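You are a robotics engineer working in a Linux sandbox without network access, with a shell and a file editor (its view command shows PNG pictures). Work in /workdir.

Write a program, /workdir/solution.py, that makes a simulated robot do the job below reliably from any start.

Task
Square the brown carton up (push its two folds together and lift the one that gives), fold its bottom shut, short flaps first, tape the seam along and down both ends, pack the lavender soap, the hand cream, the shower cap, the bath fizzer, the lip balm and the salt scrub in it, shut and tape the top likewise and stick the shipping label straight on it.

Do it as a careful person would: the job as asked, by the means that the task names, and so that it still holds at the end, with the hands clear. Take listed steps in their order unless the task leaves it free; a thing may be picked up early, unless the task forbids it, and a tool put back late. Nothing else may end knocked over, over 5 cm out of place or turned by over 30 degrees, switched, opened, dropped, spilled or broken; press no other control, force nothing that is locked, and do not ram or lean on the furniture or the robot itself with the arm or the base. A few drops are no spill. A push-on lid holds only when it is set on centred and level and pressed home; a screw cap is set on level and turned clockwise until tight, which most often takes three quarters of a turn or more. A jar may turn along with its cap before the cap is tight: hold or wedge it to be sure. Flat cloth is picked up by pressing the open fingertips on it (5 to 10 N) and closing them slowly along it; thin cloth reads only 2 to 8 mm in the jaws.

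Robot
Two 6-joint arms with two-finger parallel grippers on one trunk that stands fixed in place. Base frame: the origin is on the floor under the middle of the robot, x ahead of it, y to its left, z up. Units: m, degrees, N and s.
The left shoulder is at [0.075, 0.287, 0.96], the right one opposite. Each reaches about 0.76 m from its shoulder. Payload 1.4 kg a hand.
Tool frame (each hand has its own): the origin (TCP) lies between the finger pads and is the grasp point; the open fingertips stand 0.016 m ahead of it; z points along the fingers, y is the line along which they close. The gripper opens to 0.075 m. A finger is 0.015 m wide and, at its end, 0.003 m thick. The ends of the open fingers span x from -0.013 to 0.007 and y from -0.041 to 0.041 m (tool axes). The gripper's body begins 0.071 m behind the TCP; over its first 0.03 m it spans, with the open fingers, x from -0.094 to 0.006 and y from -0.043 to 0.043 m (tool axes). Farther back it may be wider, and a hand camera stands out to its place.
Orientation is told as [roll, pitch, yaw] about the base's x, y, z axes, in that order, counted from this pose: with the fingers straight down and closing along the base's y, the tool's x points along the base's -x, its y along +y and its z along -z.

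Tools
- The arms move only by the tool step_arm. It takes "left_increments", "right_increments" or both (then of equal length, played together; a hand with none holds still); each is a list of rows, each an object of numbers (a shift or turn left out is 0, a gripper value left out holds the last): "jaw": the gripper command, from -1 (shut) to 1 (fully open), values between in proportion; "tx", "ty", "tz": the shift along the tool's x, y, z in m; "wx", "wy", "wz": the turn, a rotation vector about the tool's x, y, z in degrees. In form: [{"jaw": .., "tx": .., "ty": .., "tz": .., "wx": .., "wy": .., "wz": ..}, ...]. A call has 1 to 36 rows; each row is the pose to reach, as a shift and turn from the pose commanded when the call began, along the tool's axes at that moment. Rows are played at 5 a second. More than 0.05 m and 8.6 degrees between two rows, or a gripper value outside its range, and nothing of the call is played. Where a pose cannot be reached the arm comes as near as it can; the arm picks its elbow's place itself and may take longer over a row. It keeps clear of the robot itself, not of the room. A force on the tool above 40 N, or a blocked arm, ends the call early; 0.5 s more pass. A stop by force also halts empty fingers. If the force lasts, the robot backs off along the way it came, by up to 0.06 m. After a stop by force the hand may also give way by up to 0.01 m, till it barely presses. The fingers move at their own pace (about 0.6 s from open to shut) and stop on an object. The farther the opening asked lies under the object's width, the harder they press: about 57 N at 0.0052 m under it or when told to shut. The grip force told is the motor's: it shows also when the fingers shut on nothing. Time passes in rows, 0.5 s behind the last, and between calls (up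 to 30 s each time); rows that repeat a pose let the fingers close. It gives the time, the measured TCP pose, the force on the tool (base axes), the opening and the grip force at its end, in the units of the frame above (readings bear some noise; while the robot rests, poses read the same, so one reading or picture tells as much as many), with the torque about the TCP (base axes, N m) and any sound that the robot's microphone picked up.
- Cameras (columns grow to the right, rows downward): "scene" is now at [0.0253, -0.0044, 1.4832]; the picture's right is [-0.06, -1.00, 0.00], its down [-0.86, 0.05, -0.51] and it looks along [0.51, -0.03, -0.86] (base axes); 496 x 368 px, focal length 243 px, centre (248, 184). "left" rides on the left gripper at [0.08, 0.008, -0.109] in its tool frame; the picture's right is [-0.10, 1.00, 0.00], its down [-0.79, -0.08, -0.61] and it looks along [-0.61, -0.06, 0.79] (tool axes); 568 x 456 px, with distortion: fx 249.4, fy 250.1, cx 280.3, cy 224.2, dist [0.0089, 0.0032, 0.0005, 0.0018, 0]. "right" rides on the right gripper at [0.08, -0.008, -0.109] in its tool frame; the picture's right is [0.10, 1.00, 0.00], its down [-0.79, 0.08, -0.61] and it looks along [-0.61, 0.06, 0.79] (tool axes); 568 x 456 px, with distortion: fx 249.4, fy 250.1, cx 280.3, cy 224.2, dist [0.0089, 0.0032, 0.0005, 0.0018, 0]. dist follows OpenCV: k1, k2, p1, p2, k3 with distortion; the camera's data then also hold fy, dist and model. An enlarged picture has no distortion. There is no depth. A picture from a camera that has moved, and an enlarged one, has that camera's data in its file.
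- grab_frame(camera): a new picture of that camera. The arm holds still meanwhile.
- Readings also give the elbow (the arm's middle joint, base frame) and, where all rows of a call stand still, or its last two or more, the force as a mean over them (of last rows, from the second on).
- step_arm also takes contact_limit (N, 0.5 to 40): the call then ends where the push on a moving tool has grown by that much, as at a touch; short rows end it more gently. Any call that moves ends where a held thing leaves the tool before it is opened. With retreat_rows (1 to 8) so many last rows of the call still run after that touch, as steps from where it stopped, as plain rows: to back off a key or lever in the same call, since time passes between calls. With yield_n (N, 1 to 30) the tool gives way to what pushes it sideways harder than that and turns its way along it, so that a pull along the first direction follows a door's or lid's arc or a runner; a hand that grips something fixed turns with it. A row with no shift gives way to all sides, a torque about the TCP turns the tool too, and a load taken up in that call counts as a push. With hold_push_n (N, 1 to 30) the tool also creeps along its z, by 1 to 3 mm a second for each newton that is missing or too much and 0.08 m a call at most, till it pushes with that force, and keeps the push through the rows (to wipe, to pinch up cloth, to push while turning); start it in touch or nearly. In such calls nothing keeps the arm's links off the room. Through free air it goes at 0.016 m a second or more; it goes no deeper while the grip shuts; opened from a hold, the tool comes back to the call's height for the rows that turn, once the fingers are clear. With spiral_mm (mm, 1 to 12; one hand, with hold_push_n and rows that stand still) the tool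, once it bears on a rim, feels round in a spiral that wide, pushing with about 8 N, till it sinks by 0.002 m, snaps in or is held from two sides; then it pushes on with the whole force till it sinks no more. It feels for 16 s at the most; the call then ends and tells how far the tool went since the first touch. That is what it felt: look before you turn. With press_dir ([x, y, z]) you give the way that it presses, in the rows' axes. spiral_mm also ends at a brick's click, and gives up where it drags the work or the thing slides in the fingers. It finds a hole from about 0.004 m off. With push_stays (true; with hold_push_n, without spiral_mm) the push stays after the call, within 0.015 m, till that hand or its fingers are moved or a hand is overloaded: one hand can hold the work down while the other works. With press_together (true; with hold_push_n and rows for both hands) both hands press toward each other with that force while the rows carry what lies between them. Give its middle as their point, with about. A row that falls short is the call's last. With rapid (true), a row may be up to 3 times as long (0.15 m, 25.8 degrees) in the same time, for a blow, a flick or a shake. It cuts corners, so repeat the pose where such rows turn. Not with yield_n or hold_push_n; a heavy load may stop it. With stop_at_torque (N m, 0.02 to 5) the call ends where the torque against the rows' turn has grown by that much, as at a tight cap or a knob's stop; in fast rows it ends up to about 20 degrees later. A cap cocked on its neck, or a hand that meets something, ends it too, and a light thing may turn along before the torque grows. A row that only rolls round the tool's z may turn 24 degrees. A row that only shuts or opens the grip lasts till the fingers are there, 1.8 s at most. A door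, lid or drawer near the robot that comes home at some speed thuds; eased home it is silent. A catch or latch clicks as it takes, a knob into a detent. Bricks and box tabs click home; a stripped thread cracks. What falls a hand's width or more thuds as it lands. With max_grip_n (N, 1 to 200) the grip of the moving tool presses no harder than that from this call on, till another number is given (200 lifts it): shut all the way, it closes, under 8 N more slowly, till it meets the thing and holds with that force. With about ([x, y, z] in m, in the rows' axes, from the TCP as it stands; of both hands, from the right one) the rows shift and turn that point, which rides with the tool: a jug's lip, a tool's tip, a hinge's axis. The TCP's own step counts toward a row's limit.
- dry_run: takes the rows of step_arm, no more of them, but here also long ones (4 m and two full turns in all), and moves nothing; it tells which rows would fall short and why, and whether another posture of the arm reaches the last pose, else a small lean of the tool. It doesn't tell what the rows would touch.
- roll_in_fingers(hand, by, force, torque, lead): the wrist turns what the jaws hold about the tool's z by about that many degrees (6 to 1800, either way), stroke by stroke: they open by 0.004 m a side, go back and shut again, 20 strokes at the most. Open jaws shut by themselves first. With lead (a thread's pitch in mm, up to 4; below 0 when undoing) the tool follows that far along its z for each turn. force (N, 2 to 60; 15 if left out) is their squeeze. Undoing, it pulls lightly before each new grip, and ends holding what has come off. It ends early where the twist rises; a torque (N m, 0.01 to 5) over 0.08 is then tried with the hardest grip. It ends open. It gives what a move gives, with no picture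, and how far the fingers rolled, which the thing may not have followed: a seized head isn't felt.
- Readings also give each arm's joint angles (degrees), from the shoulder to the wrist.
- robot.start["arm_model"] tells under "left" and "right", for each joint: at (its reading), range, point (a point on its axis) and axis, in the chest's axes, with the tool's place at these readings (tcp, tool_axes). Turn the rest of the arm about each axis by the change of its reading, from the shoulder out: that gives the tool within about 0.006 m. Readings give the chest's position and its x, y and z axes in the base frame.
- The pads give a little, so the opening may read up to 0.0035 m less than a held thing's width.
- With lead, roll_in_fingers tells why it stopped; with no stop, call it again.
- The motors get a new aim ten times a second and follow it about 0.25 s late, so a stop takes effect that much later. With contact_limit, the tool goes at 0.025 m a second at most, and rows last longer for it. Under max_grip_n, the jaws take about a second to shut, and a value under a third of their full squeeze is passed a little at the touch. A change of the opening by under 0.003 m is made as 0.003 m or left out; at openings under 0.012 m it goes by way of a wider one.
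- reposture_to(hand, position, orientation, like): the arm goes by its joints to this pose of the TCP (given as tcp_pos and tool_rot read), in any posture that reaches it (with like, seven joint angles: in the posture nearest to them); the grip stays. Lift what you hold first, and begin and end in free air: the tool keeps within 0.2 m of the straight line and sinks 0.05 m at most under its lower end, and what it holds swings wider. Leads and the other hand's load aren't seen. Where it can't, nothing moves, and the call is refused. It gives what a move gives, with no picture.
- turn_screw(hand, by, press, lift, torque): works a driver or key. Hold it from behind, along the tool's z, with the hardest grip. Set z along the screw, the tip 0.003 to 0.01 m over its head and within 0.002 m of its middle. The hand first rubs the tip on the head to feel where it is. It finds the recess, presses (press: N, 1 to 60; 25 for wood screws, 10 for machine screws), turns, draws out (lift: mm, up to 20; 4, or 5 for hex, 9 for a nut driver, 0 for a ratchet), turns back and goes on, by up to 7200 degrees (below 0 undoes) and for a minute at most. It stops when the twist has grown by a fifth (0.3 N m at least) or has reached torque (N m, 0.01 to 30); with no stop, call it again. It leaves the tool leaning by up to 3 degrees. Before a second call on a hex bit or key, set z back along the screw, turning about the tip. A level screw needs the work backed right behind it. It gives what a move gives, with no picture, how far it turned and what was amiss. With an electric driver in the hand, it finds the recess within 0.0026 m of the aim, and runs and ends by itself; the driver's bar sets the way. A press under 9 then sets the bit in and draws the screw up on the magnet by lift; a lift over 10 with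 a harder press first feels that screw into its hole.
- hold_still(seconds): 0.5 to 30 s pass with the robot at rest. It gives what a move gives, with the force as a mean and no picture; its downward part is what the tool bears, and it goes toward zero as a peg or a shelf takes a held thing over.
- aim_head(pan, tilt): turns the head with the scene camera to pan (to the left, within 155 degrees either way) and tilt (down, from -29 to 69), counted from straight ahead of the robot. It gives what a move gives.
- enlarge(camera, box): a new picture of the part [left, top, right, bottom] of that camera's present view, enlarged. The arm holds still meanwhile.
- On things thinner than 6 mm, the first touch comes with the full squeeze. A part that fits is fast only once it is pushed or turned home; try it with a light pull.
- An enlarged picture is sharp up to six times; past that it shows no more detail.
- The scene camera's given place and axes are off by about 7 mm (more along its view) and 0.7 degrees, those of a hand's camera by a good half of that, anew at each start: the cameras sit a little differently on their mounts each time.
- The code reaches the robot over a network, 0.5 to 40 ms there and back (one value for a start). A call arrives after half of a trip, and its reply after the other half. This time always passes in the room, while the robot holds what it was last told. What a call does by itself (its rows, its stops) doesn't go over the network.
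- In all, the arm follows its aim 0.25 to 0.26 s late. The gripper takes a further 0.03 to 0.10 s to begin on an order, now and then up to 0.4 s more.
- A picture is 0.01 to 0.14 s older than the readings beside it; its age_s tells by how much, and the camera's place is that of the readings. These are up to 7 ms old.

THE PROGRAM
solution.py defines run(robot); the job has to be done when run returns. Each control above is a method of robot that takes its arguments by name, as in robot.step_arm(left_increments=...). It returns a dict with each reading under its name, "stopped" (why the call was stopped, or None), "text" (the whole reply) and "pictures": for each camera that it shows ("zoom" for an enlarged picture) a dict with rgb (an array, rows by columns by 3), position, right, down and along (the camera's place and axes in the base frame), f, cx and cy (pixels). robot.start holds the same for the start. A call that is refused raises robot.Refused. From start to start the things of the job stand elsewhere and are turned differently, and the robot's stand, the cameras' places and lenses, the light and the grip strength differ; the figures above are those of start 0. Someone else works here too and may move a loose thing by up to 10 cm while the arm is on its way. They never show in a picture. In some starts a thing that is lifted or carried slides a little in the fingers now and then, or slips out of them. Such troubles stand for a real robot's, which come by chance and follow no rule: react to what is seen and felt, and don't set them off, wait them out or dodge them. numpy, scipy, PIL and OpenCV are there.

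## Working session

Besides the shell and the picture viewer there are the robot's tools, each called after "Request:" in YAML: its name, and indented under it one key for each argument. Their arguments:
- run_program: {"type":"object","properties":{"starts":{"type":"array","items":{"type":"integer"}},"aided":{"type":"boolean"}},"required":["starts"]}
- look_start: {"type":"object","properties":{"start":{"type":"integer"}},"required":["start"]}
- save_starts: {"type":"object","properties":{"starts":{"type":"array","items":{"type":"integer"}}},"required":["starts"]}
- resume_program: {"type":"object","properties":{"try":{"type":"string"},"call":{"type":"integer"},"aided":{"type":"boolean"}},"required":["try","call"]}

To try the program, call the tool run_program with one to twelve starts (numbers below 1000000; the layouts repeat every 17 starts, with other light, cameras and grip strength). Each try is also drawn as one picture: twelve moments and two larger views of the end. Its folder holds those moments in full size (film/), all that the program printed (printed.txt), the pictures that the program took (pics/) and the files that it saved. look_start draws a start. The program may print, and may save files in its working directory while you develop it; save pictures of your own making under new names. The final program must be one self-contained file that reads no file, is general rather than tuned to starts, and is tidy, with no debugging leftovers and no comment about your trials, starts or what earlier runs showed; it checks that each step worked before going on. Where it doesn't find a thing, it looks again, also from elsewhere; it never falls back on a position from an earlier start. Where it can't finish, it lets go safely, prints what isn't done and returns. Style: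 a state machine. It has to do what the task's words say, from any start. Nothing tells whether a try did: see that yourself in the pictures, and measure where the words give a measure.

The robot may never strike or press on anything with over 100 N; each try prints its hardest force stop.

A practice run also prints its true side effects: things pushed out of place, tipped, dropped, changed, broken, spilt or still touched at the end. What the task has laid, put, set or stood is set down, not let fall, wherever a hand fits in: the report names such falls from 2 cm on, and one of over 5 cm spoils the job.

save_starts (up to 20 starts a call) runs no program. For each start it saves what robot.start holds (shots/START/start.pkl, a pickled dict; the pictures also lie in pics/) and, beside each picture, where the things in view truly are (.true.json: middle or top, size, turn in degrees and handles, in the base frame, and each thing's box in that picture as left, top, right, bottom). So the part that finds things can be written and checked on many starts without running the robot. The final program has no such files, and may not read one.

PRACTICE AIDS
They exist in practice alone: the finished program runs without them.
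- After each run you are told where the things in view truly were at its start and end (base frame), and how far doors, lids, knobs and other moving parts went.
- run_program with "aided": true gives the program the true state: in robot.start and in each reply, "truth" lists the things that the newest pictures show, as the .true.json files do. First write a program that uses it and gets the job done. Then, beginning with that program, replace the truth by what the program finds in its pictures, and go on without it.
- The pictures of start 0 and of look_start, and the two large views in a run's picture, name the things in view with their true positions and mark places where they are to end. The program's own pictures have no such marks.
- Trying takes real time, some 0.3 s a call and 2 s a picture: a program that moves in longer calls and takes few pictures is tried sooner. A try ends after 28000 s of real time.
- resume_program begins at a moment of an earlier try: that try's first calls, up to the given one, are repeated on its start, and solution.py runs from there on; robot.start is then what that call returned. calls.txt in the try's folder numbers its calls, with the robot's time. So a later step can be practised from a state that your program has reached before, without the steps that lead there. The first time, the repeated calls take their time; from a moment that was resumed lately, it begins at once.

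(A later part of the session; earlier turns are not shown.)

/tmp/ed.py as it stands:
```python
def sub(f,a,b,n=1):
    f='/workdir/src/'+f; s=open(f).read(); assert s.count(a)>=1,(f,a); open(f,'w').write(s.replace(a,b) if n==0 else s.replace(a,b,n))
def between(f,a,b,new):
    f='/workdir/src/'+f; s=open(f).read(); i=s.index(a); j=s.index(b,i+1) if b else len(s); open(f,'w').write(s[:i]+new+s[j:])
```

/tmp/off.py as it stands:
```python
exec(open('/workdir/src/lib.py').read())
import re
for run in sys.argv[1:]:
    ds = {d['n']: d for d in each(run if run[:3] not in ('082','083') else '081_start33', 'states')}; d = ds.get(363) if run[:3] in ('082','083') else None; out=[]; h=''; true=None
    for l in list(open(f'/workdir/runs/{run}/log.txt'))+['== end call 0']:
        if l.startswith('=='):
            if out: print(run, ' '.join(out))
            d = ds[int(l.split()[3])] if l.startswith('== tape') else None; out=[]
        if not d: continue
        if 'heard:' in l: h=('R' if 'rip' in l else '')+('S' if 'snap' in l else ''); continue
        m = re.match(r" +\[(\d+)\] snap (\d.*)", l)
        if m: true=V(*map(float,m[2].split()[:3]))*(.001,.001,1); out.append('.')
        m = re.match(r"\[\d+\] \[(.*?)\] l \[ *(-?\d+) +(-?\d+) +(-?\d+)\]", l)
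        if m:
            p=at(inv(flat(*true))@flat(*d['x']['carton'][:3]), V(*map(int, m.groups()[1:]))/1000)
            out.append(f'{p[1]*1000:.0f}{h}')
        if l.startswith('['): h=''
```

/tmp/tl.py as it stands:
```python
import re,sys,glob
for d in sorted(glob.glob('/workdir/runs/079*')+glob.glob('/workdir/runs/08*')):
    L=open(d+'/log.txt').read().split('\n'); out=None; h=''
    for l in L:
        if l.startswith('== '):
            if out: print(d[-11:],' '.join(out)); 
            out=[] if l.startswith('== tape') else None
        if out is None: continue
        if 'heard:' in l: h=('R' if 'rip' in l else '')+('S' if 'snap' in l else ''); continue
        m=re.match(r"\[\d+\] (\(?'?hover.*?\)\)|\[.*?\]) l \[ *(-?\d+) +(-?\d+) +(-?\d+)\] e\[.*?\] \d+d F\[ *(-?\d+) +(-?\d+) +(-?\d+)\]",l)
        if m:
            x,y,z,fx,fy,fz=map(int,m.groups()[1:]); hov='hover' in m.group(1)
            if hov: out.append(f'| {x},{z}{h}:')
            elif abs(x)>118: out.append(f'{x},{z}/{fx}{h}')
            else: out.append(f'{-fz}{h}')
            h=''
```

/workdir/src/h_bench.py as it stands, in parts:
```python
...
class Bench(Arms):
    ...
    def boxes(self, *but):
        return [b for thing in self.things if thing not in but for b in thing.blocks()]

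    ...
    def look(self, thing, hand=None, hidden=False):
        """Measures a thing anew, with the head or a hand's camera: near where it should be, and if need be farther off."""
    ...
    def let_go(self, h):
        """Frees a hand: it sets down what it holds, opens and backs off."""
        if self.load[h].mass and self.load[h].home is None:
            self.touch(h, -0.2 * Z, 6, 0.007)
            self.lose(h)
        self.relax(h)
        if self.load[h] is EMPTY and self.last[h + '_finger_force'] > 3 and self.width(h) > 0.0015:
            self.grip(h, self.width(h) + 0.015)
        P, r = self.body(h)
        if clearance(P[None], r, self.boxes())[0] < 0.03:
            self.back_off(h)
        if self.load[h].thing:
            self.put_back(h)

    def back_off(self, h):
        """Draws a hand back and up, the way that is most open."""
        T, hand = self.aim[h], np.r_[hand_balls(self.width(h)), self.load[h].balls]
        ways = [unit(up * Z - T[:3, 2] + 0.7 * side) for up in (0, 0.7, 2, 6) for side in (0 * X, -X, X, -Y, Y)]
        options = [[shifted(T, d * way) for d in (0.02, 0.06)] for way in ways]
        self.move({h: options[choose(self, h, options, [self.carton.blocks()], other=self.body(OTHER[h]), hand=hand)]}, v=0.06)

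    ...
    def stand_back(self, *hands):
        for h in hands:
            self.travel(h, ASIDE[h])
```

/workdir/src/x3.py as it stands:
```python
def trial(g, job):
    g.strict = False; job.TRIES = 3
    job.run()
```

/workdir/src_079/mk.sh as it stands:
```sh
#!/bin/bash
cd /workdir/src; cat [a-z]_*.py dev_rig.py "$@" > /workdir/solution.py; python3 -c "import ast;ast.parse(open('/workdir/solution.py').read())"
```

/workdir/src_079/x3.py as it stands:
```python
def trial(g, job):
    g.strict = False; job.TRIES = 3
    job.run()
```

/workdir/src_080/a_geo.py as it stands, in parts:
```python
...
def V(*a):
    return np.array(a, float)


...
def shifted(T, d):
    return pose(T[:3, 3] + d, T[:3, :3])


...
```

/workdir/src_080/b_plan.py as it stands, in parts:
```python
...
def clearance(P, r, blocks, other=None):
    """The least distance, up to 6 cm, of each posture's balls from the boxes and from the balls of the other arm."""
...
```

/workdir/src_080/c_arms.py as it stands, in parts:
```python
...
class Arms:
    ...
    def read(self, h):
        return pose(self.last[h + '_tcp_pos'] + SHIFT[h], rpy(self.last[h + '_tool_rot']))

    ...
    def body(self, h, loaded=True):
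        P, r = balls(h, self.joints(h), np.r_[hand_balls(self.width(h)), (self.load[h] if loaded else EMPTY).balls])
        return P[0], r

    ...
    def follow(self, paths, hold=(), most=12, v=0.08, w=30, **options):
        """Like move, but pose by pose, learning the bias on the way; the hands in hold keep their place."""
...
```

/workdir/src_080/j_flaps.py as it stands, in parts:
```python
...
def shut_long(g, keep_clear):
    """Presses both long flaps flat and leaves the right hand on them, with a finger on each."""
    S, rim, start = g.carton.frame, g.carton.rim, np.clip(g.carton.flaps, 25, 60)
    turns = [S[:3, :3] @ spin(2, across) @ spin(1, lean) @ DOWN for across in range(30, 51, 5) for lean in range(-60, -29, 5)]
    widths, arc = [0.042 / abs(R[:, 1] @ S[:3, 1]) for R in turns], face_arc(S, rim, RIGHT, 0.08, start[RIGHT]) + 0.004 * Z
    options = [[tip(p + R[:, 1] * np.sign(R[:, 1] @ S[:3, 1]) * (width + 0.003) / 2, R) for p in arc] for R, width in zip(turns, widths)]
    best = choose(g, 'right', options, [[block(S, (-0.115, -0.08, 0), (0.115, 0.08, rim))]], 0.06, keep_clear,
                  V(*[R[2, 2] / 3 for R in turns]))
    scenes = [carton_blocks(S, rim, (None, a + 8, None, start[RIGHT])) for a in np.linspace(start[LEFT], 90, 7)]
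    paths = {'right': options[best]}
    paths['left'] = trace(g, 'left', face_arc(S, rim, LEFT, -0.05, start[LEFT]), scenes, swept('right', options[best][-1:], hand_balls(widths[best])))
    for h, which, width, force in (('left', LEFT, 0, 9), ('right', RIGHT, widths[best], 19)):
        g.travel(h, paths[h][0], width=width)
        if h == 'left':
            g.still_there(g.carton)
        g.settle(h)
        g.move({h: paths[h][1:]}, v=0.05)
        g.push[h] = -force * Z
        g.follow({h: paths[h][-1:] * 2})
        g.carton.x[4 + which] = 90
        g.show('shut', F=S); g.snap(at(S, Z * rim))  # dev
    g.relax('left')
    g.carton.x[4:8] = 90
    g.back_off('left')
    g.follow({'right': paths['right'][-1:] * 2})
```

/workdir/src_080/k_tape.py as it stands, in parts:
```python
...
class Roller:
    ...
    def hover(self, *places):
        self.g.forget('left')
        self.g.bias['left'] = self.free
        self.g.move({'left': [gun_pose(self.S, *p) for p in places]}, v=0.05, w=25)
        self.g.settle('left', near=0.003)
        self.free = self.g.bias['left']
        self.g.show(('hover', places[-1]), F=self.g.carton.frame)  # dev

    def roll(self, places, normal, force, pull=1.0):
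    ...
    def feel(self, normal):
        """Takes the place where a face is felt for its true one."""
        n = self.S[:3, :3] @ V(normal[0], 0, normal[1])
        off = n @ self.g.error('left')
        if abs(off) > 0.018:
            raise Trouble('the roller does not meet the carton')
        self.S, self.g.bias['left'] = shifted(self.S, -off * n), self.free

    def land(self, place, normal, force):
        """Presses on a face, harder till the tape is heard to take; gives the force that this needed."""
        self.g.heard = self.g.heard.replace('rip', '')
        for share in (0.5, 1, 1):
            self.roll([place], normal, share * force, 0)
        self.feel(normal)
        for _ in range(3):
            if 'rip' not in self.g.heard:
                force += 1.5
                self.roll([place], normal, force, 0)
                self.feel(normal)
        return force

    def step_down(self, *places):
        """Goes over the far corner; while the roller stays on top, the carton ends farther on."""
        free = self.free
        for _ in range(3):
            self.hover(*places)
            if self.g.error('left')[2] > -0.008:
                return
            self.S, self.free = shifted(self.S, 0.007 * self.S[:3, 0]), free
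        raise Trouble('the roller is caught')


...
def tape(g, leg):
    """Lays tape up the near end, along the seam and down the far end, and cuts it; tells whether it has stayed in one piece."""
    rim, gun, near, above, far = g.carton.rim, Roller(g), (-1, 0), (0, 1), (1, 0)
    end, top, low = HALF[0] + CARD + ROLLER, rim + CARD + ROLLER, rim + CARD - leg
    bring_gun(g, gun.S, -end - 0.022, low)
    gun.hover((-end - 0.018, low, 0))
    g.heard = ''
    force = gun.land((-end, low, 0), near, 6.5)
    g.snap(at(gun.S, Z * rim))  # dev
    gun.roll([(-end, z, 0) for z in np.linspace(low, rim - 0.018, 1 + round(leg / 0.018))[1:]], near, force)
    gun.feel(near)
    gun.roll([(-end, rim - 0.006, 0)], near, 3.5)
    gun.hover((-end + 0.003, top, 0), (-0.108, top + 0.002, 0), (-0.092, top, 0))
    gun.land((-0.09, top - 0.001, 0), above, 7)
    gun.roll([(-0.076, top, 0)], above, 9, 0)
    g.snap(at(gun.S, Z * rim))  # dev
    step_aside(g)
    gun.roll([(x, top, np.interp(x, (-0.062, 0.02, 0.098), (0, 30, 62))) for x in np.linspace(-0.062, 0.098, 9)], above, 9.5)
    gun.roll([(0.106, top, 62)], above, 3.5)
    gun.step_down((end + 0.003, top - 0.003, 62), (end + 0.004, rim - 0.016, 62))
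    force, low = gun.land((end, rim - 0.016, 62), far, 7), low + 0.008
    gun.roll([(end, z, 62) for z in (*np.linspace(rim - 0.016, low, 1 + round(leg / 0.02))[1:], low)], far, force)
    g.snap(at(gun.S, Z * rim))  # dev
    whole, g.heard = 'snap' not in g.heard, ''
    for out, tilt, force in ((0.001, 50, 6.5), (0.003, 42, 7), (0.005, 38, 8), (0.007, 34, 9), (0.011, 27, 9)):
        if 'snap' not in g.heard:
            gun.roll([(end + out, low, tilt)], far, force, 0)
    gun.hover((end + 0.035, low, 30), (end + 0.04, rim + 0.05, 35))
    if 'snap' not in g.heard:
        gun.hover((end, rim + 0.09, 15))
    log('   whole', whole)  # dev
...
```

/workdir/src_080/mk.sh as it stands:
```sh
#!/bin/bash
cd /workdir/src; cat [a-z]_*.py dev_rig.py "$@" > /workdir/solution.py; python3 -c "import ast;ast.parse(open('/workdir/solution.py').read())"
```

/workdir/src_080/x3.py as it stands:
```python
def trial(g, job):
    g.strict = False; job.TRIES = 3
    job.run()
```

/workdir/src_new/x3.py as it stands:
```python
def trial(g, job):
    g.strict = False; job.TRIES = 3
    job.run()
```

View /workdir/pics/m.png

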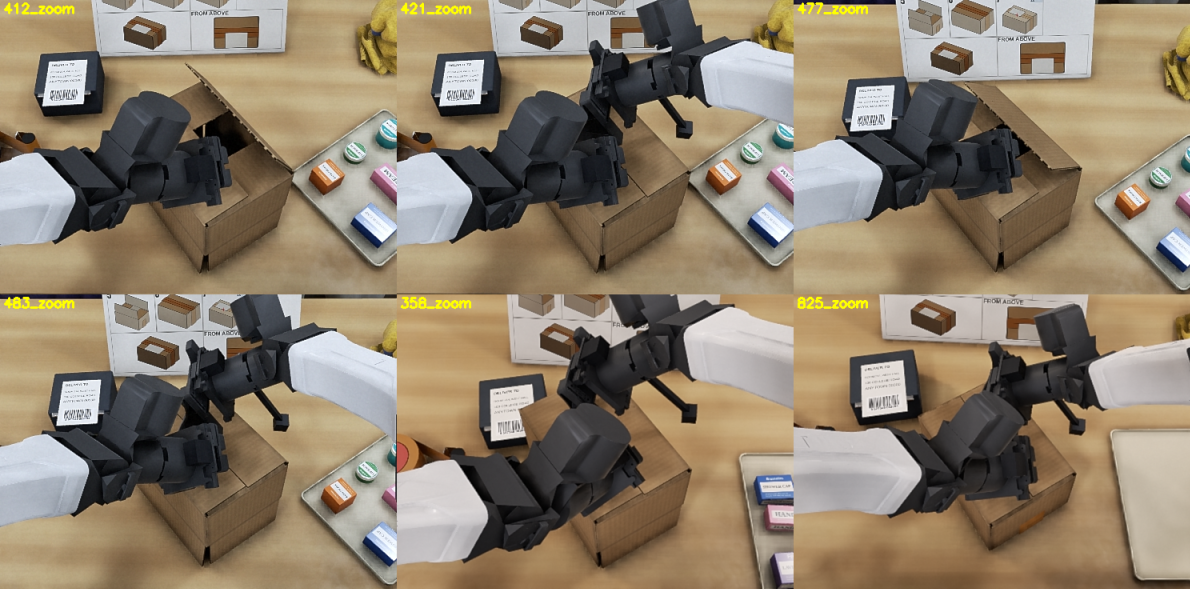

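```bash
cd /workdir/src; cat > /tmp/e2.py <<'E'
exec(open('/tmp/ed.py').read())
between('k_tape.py', "    def land(self, place, normal, force):", "    def step_down", '''    def land(self, place, normal, force):
        """Presses on a face. Tape takes only near the seam: while it is not heard, the roller tries to either side."""
        self.g.heard = self.g.heard.replace('rip', '')
        for aside in (0, -0.01, 0.02, -0.01):
            if 'rip' in self.g.heard:
                return
            if aside:
                self.S = shifted(self.S, aside * self.S[:3, 1])
                self.hover(place + 0.008 * V(*normal, 0))
            for share in (0.5, 1, 1):
                self.roll([place], normal, share * force, 0)
            self.feel(normal)

''')
sub('k_tape.py', "    force = gun.land((-end, low, 0), near, 6.5)\n", "    gun.land((-end, low, 0), near, 6)\n")
sub('k_tape.py', "1 + round(leg / 0.018))[1:]], near, force)", "1 + round(leg / 0.018))[1:]], near, 6)")
sub('k_tape.py', "    force, low = gun.land((end, rim - 0.016, 62), far, 7), low + 0.008\n", "    gun.land((end, rim - 0.016, 62), far, 7)\n    low += 0.008\n")
sub('k_tape.py', "[1:], low)], far, force)", "[1:], low)], far, 7)")
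sub('j_flaps.py', '''    g.follow({'right': paths['right'][-1:] * 2})
''', '''    g.follow({'right': paths['right'][-1:] * 2})
    g.stand_back('left')
    g.look(g.carton)
    g.carton.x[4:8] = 90
''')
sub('h_bench.py', '''        P, r = self.body(h)
        if clearance(P[None], r, self.boxes())[0] < 0.03:
            self.back_off(h)
''', '''        for margin in (0.03, 0.005):
            P, r = self.body(h)
            if clearance(P[None], r, self.boxes())[0] < margin:
                self.back_off(h)
''')
E
python3 /tmp/e2.py
cp /tmp/off.py /tmp/tl.py /tmp/gunfit.py ../dev/; cat all.sh; ./all.sh 15 16 14 8 2>&1 | tail -8 | cut -c1-200
```

```text
#!/bin/bash
cd /workdir/src; export OMP_NUM_THREADS=1 OPENBLAS_NUM_THREADS=1
(timeout 570 python3 fake.py ${1:-0,1,2,3,4,5,6,7} $3 > /tmp/a.txt 2>&1 &  timeout 570 python3 fake.py ${2:-8,9,10,11,12,13,14,15,16} $3 > /tmp/b.txt 2>&1; wait); cat /tmp/a.txt /tmp/b.txt | grep -v -E 'job is done|^Trouble' | sed -e 's/«[^»]*»//g' -e 's/ robot [0-9]*s cpu [0-9]*s//' | cut -c1-200
--- 15 high 1.08 | square 347 203 10 | overbend 371 70 10 | far_flap 422 57 37 | pack^ 315 38 18 | far_flap^ 422 57 37
    tip_over: l clear 4@travel:carry/label feeder 
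    pack^: r clear 3@pick/bath fizzer 
--- 16 high 1.08 | square 426 134 0 | overbend 426 89 0 | far_flap 429 12 34 | pack^ 399 -44 31 | far_flap^ 429 12 34
    near_flap: l apart 11@crease_short , r apart 11@crease_short 
    right_flap: l apart 15@leave 
```

```bash
cd /workdir/src; ./mk.sh x3.py; rm -rf ../src_084; cp -r ../src ../src_084
```

```text
(no output)
```

Request:
run_program:
  starts: [33,31,18,25]
  aided: true

```text
start 33: the program ran to its end; ended at 1187 s after 936 calls; force stops 0; side effects: none; picture: runs/084_start33/film.png
truly, at the start (base frame, m): lavender soap middle [0.476, -0.424, 0.758], turned 40.0 degrees; brown carton inside top [0.413, 0.119, 0.818], turned -63.0 degrees; hand cream middle [0.437, -0.347, 0.759], turned 34.0 degrees; shower cap middle [0.37, -0.291, 0.757], turned 40.0 degrees; bath fizzer middle [0.462, -0.222, 0.762], turned 34.0 degrees; lip balm middle [0.52, -0.285, 0.754], turned 37.0 degrees; salt scrub middle [0.558, -0.358, 0.762], turned 37.0 degrees; shipping label middle [0.643, 0.271, 0.815], turned -85.0 degrees; gift tray middle [0.465, -0.326, 0.745], turned 37.0 degrees; brown carton left bottom flap middle [0.361, 0.132, 0.748], turned to 0.0 degrees (shut 90.0, open 0.0); brown carton right bottom flap middle [0.46, -0.065, 0.744], turned to -0.0 degrees (shut 90.0, open 0.0); brown carton back bottom flap middle [0.441, -0.035, 0.751], turned to 0.0 degrees (shut 90.0, open 0.0); brown carton front bottom flap middle [0.374, 0.099, 0.742], turned to 0.0 degrees (shut 90.0, open 0.0); brown carton left wall middle [0.437, 0.17, 0.748], turned to 2.0 degrees (shut 90.0, open 0.0); brown carton back wall middle [0.52, 0.005, 0.751], turned to 178.0 degrees (shut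 90.0, open 0.0); brown carton left top flap middle [0.513, 0.208, 0.748], turned to 0.0 degrees (shut 90.0, open 0.0)
truly, at the end (base frame, m): brown carton middle [0.376, 0.077, 0.792], turned 34.0 degrees; shipping label middle [0.407, 0.044, 0.845], turned -56.0 degrees
truly, parts that move: brown carton left bottom flap turns from 90 (shut) to 0 (open) degrees: 0 at the start, 0 to 129.2 on the way, 89.7 at the end; brown carton right bottom flap turns from 90 (shut) to 0 (open) degrees: -0 at the start, -0 to 126.2 on the way, 89.7 at the end; brown carton back bottom flap turns from 90 (shut) to 0 (open) degrees: 0 at the start, -38.2 to 90.3 on the way, 90 at the end; brown carton front bottom flap turns from 90 (shut) to 0 (open) degrees: 0 at the start, -1.9 to 90.3 on the way, 90 at the end; brown carton left wall turns from 90 (shut) to 0 (open) degrees: 2 at the start, 2 to 135 on the way, 89.2 at the end; brown carton back wall turns from 90 (shut) to 0 (open) degrees: 178 at the start, 45 to 178 on the way, 90.8 at the end; brown carton left top flap turns from 90 (shut) to 0 (open) degrees: 0 at the start, -2.7 to 136.3 on the way, 90 at the end; brown carton back top flap turns from 90 (shut) to 0 (open) degrees: 0 at the start, -0.9 to 90.3 on the way, 90.3 at the end
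The job is done.

start 31: the program ran to its end; ended at 1590 s after 1164 calls; force stops 2, the hardest at 40 N; side effects: none; picture: runs/084_start31/film.png
truly, at the start (base frame, m): lavender soap middle [0.478, -0.328, 0.758], turned 44.0 degrees; brown carton inside top [0.393, 0.274, 0.818], turned -96.0 degrees; hand cream middle [0.433, -0.254, 0.759], turned 38.0 degrees; shower cap middle [0.363, -0.203, 0.757], turned 44.0 degrees; bath fizzer middle [0.45, -0.128, 0.762], turned 38.0 degrees; lip balm middle [0.511, -0.187, 0.754], turned 41.0 degrees; salt scrub middle [0.555, -0.257, 0.762], turned 41.0 degrees; shipping label middle [0.636, 0.352, 0.815], turned -94.0 degrees; brown carton back bottom flap middle [0.335, 0.129, 0.751], turned to 0.0 degrees (shut 90.0, open 0.0); brown carton right bottom flap middle [0.335, 0.094, 0.744], turned to -0.0 degrees (shut 90.0, open 0.0); brown carton back wall middle [0.423, 0.121, 0.751], turned to 178.0 degrees (shut 90.0, open 0.0); brown carton front bottom flap middle [0.349, 0.278, 0.742], turned to 0.0 degrees (shut 90.0, open 0.0); brown carton right wall middle [0.42, 0.085, 0.744], turned to 2.0 degrees (shut 90.0, open 0.0); brown carton left bottom flap middle [0.357, 0.313, 0.748], turned to 0.0 degrees (shut 90.0, open 0.0); brown carton left wall middle [0.441, 0.305, 0.748], turned to 2.0 degrees (shut 90.0, open 0.0); brown carton back top flap middle [0.512, 0.112, 0.751], turned to 0.0 degrees (shut 90.0, open 0.0)
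truly, at the end (base frame, m): brown carton middle [0.43, 0.099, 0.792], turned 17.0 degrees; shipping label middle [0.636, 0.352, 0.815], turned -94.0 degrees
truly, parts that move: brown carton back bottom flap turns from 90 (shut) to 0 (open) degrees: 0 at the start, -11.9 to 90.3 on the way, 90 at the end; brown carton right bottom flap turns from 90 (shut) to 0 (open) degrees: -0 at the start, -0 to 129.9 on the way, 89.7 at the end; brown carton back wall turns from 90 (shut) to 0 (open) degrees: 178 at the start, 45 to 178 on the way, 91 at the end; brown carton front bottom flap turns from 90 (shut) to 0 (open) degrees: 0 at the start, -2.1 to 90.3 on the way, 90 at the end; brown carton right wall turns from 90 (shut) to 0 (open) degrees: 2 at the start, 2 to 135 on the way, 89 at the end; brown carton left bottom flap turns from 90 (shut) to 0 (open) degrees: 0 at the start, 0 to 131.1 on the way, 89.7 at the end; brown carton left wall turns from 90 (shut) to 0 (open) degrees: 2 at the start, 2 to 135 on the way, 89 at the end; brown carton back top flap turns from 90 (shut) to 0 (open) degrees: 0 at the start, -1.5 to 90.3 on the way, 90.2 at the end
Trouble with taping the seam: the tape gun does not stay put in the fingers
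Trouble with folding the second long flap: the flap has sprung back
Trouble with taping the seam: stopped in row 1 (left hand): the force on the tool passed its limit at 40 N (the readings are from after the stop); the commanded pose is now the measured one
Trouble with taping the seam: stopped in row 1 (left hand): the force on the tool passed its limit at 40 N (the readings are from after the stop); the commanded pose is now the measured one
Trouble with taping the seam: something has slipped from the left hand
Not done: taping the seam, and all that comes after it.

start 18: the program ran to its end; ended at 1342 s after 1063 calls; force stops 0; side effects: none; picture: runs/084_start18/film.png
truly, at the start (base frame, m): lavender soap middle [0.393, -0.239, 0.758], turned -93.0 degrees; brown carton inside top [0.456, 0.127, 0.818], turned -107.0 degrees; hand cream middle [0.476, -0.263, 0.759], turned -99.0 degrees; shower cap middle [0.562, -0.252, 0.757], turned -93.0 degrees; bath fizzer middle [0.551, -0.366, 0.762], turned -99.0 degrees; lip balm middle [0.465, -0.365, 0.754], turned -96.0 degrees; salt scrub middle [0.385, -0.344, 0.762], turned -96.0 degrees; shipping label middle [0.645, 0.304, 0.815], turned -96.0 degrees; brown carton back bottom flap middle [0.37, -0.003, 0.751], turned to 0.0 degrees (shut 90.0, open 0.0); brown carton right bottom flap middle [0.364, -0.038, 0.744], turned to -0.0 degrees (shut 90.0, open 0.0); brown carton front bottom flap middle [0.414, 0.14, 0.742], turned to 0.0 degrees (shut 90.0, open 0.0); brown carton left bottom flap middle [0.428, 0.173, 0.748], turned to 0.0 degrees (shut 90.0, open 0.0); brown carton back wall middle [0.455, -0.029, 0.751], turned to 178.0 degrees (shut 90.0, open 0.0);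 brown carton right wall middle [0.445, -0.063, 0.744], turned to 2.0 degrees (shut 90.0, open 0.0); brown carton left wall middle [0.509, 0.148, 0.748], turned to 2.0 degrees (shut 90.0, open 0.0); brown carton back top flap middle [0.54, -0.055, 0.751], turned to 0.0 degrees (shut 90.0, open 0.0)
truly, at the end (base frame, m): brown carton middle [0.374, 0.077, 0.792], turned 35.0 degrees; shipping label middle [0.405, 0.05, 0.845], turned -54.0 degrees
truly, parts that move: brown carton back bottom flap turns from 90 (shut) to 0 (open) degrees: 0 at the start, -27.5 to 90.3 on the way, 90 at the end; brown carton right bottom flap turns from 90 (shut) to 0 (open) degrees: -0 at the start, -0 to 128.4 on the way, 89.7 at the end; brown carton front bottom flap turns from 90 (shut) to 0 (open) degrees: 0 at the start, -4.1 to 90.3 on the way, 90 at the end; brown carton left bottom flap turns from 90 (shut) to 0 (open) degrees: 0 at the start, -0.2 to 128 on the way, 89.7 at the end; brown carton back wall turns from 90 (shut) to 0 (open) degrees: 178 at the start, 45 to 178 on the way, 90.9 at the end; brown carton right wall turns from 90 (shut) to 0 (open) degrees: 2 at the start, 2 to 135 on the way, 89.1 at the end; brown carton left wall turns from 90 (shut) to 0 (open) degrees: 2 at the start, 2 to 135 on the way, 89.1 at the end; brown carton back top flap turns from 90 (shut) to 0 (open) degrees: 0 at the start, -1.1 to 90.3 on the way, 90.3 at the end
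Trouble with folding the first short flap: the flap is caught
Trouble with taping the seam: something has slipped from the left hand
Trouble with packing: something has slipped from the right hand
The job is done.

start 25: the program ran to its end; ended at 860 s after 655 calls; force stops 0; side effects: none; picture: runs/084_start25/film.png
truly, at the start (base frame, m): lavender soap middle [0.515, -0.368, 0.758], turned 90.0 degrees; brown carton inside top [0.355, 0.083, 0.818], turned -68.0 degrees; hand cream middle [0.431, -0.349, 0.759], turned 84.0 degrees; shower cap middle [0.345, -0.364, 0.757], turned 90.0 degrees; bath fizzer middle [0.351, -0.25, 0.762], turned 84.0 degrees; lip balm middle [0.436, -0.246, 0.754], turned 87.0 degrees; salt scrub middle [0.517, -0.263, 0.762], turned 87.0 degrees; shipping label middle [0.605, 0.296, 0.815], turned -93.0 degrees; brown carton left bottom flap middle [0.304, 0.1, 0.748], turned to 0.0 degrees (shut 90.0, open 0.0); brown carton front bottom flap middle [0.314, 0.066, 0.742], turned to 0.0 degrees (shut 90.0, open 0.0); brown carton left wall middle [0.383, 0.132, 0.748], turned to 2.0 degrees (shut 90.0, open 0.0); brown carton back bottom flap middle [0.37, -0.072, 0.751], turned to 0.0 degrees (shut 90.0, open 0.0); brown carton right bottom flap middle [0.387, -0.103, 0.744], turned to -0.0 degrees (shut 90.0, open 0.0); brown carton back wall middle [0.453, -0.039, 0.751], turned to 178.0 degrees (shut 90.0, open 0.0); brown carton left top flap middle [0.461, 0.165, 0.748], turned to 0.0 degrees (shut 90.0, open 0.0); brown carton front top flap middle [0.478, 0.134, 0.742], turned to 0.0 degrees (shut 90.0, open 0.0)
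truly, at the end (base frame, m): brown carton middle [0.341, 0.07, 0.792], turned 25.0 degrees; lavender soap middle [0.383, -0.029, 0.76], turned -154.0 degrees; brown carton inside top [0.373, 0.0, 0.748], turned 25.0 degrees; hand cream middle [0.383, 0.044, 0.762], turned -156.0 degrees; shower cap middle [0.451, 0.004, 0.76], turned -155.0 degrees; bath fizzer middle [0.313, -0.064, 0.765], turned 119.0 degrees; salt scrub middle [0.518, -0.263, 0.762], turned 87.0 degrees; shipping label middle [0.605, 0.296, 0.815], turned -93.0 degrees; red tape gun middle [0.419, 0.496, 0.769], turned -54.0 degrees
truly, parts that move: brown carton left bottom flap turns from 90 (shut) to 0 (open) degrees: 0 at the start, -0.1 to 130.1 on the way, 89.9 at the end; brown carton front bottom flap turns from 90 (shut) to 0 (open) degrees: 0 at the start, -2 to 90.3 on the way, 90.2 at the end; brown carton left wall turns from 90 (shut) to 0 (open) degrees: 2 at the start, 2 to 135 on the way, 88.9 at the end; brown carton back bottom flap turns from 90 (shut) to 0 (open) degrees: 0 at the start, -36.1 to 90.3 on the way, 90.2 at the end; brown carton right bottom flap turns from 90 (shut) to 0 (open) degrees: -0 at the start, -0 to 128.9 on the way, 89.9 at the end; brown carton back wall turns from 90 (shut) to 0 (open) degrees: 178 at the start, 45 to 178 on the way, 91.1 at the end; brown carton left top flap turns from 90 (shut) to 0 (open) degrees: 0 at the start, -3.6 to 0 on the way, -1.3 at the end; brown carton front top flap turns from 90 (shut) to 0 (open) degrees: 0 at the start, -0.3 to 1.4 on the way, 0.3 at the end
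Trouble with folding the first short flap: the flap is caught
Trouble with packing: something has slipped from the right hand
Trouble with packing: stopped in row 3 (right hand): the force on the tool changed by as much as was asked; the commanded pose now lies on the row's line, as far along as the tool got
Trouble with packing: the lip balm is not seen where it should be
Not done: packing, and all that comes after it.
```

```bash
cd /workdir; python3 /tmp/off.py 084_start33 084_start31 084_start18 084_start25; for s in 31 18 25; do echo "--- $s"; grep -n "TROUBLE\|^== " runs/084_start$s/log.txt | cut -c1-110 | awk '/TROUBLE/{print p; print} {if($0~/==/)p=$0}'; done
```

```text
084_start33 . . 7 7R 7 . 5R 6 3 8R 7 6 6R . 8R 4 4R 7R 8R 6R 5R 3R 1R 1 0R 0 1 -1 -1 7 . -0 -2 -4S
084_start33 . . -2R -3 -3 . -5R -4 -7 -4R -5 -3 -4R . -1R 3R -4 -3R -0R -1R 0R 1R 2R 1 -1R -1 0R -1 -2 -1 . -1 3S
084_start31 . .
084_start31 . . 1 1 1 -9 -9 -8 12 12 11 3 3 2 . 1R 2 4 0R 0R 0 0 1R . 4R 1 3R 4R 5R 5R 3R 2R 3R 0R 1R -0 -1 1R -0 -1 2R . 3 3S
084_start31 . . 0R 0 -1 . 0R -1 -1R -4R -3 -2 -2R . 1R 1 0R 0R 1R -0R -0 -0R -1R -2
084_start31 . . 2 3R 2 . -7RS -8 -7 -8R -9 -10 -6 -17 -18 -18 4 3 3 -6 -7 -7 -9R . -7R -5 -5R -6R -6R -6R -7R -4R -4 -6R
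084_start31 . .
084_start18 . .
084_start18 . . 2 1 1 -10 -11 -11 9 10 10 1 1 1 . 6R 6 8 4R 8R 9 10 10R . 12R 16 17R 20R 20R 19R 21R 24R 22 26R 26R 25 24 25R 25 29 31R . 10 7 3 2S
084_start18 . . -2 -3R -3 . -6R -5 -8R -4R -5 -3 -2R . -0R -1 -1R -3R -3R -1R 0R -2R -2R -1 -3R -4 -4 -3 -5R -4 . 2 6S
084_start25 . . 13R 13 13 . 9R 11 7R 10R 9 10 9R . 12R 13 11R 12R 11 11R 9R 9R 7R 6 9R 8 6 8 7R 7 . 2 5 4S
--- 31
157:== tape call 299 t 374 cpu 58
182:TROUBLE tape the tape gun does not stay put in the fingers
462:== left_flap call 824 t 1076 cpu 128
471:TROUBLE left_flap the flap has sprung back
488:== tape call 873 t 1139 cpu 145
551:TROUBLE tape stopped in row 1 (left hand): the force on the tool passed its limit at 40 N (the readings ar
562:== tape call 991 t 1316 cpu 161
631:TROUBLE tape stopped in row 1 (left hand): the force on the tool passed its limit at 40 N (the readings ar
642:== tape call 1086 t 1453 cpu 175
668:TROUBLE tape something has slipped from the left hand
--- 18
88:== near_flap call 175 t 203 cpu 30
102:TROUBLE near_flap the flap is caught
177:== tape call 336 t 414 cpu 64
192:TROUBLE tape something has slipped from the left hand
381:== pack call 643 t 818 cpu 103
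391:TROUBLE pack something has slipped from the right hand
--- 25
87:== near_flap call 175 t 202 cpu 28
102:TROUBLE near_flap the flap is caught
344:== pack call 581 t 739 cpu 87
354:TROUBLE pack something has slipped from the right hand
374:== pack call 613 t 803 cpu 102
379:TROUBLE pack stopped in row 3 (right hand): the force on the tool changed by as much as was asked; the com
395:== pack call 635 t 833 cpu 110
400:TROUBLE pack the lip balm is not seen where it should be
```

```bash
cd /workdir; ls; wc -l src/*.py
```

```text
__pycache__
dev
last.sh
mont.py
pics
runs
shots
solution.py
src
src_075
src_076
src_079
src_080
src_084
src_ctx10
start0
   211 src/a_geo.py
   183 src/b_plan.py
   208 src/c_arms.py
    26 src/d_carton.py
   100 src/dev_rig.py
   243 src/e_eyes.py
   134 src/f_fit.py
    76 src/fake.py
    50 src/g_shapes.py
   324 src/h_bench.py
   200 src/i_square.py
   217 src/j_flaps.py
   134 src/k_gun.py
   176 src/k_tape.py
    76 src/l_flip.py
    59 src/lib.py
   108 src/m_pack.py
    95 src/n_label.py
   206 src/o_job.py
     4 src/x1.py
    15 src/x2.py
     3 src/x3.py
    38 src/x4.py
    14 src/x5.py
    41 src/x6.py
  2941 total
```

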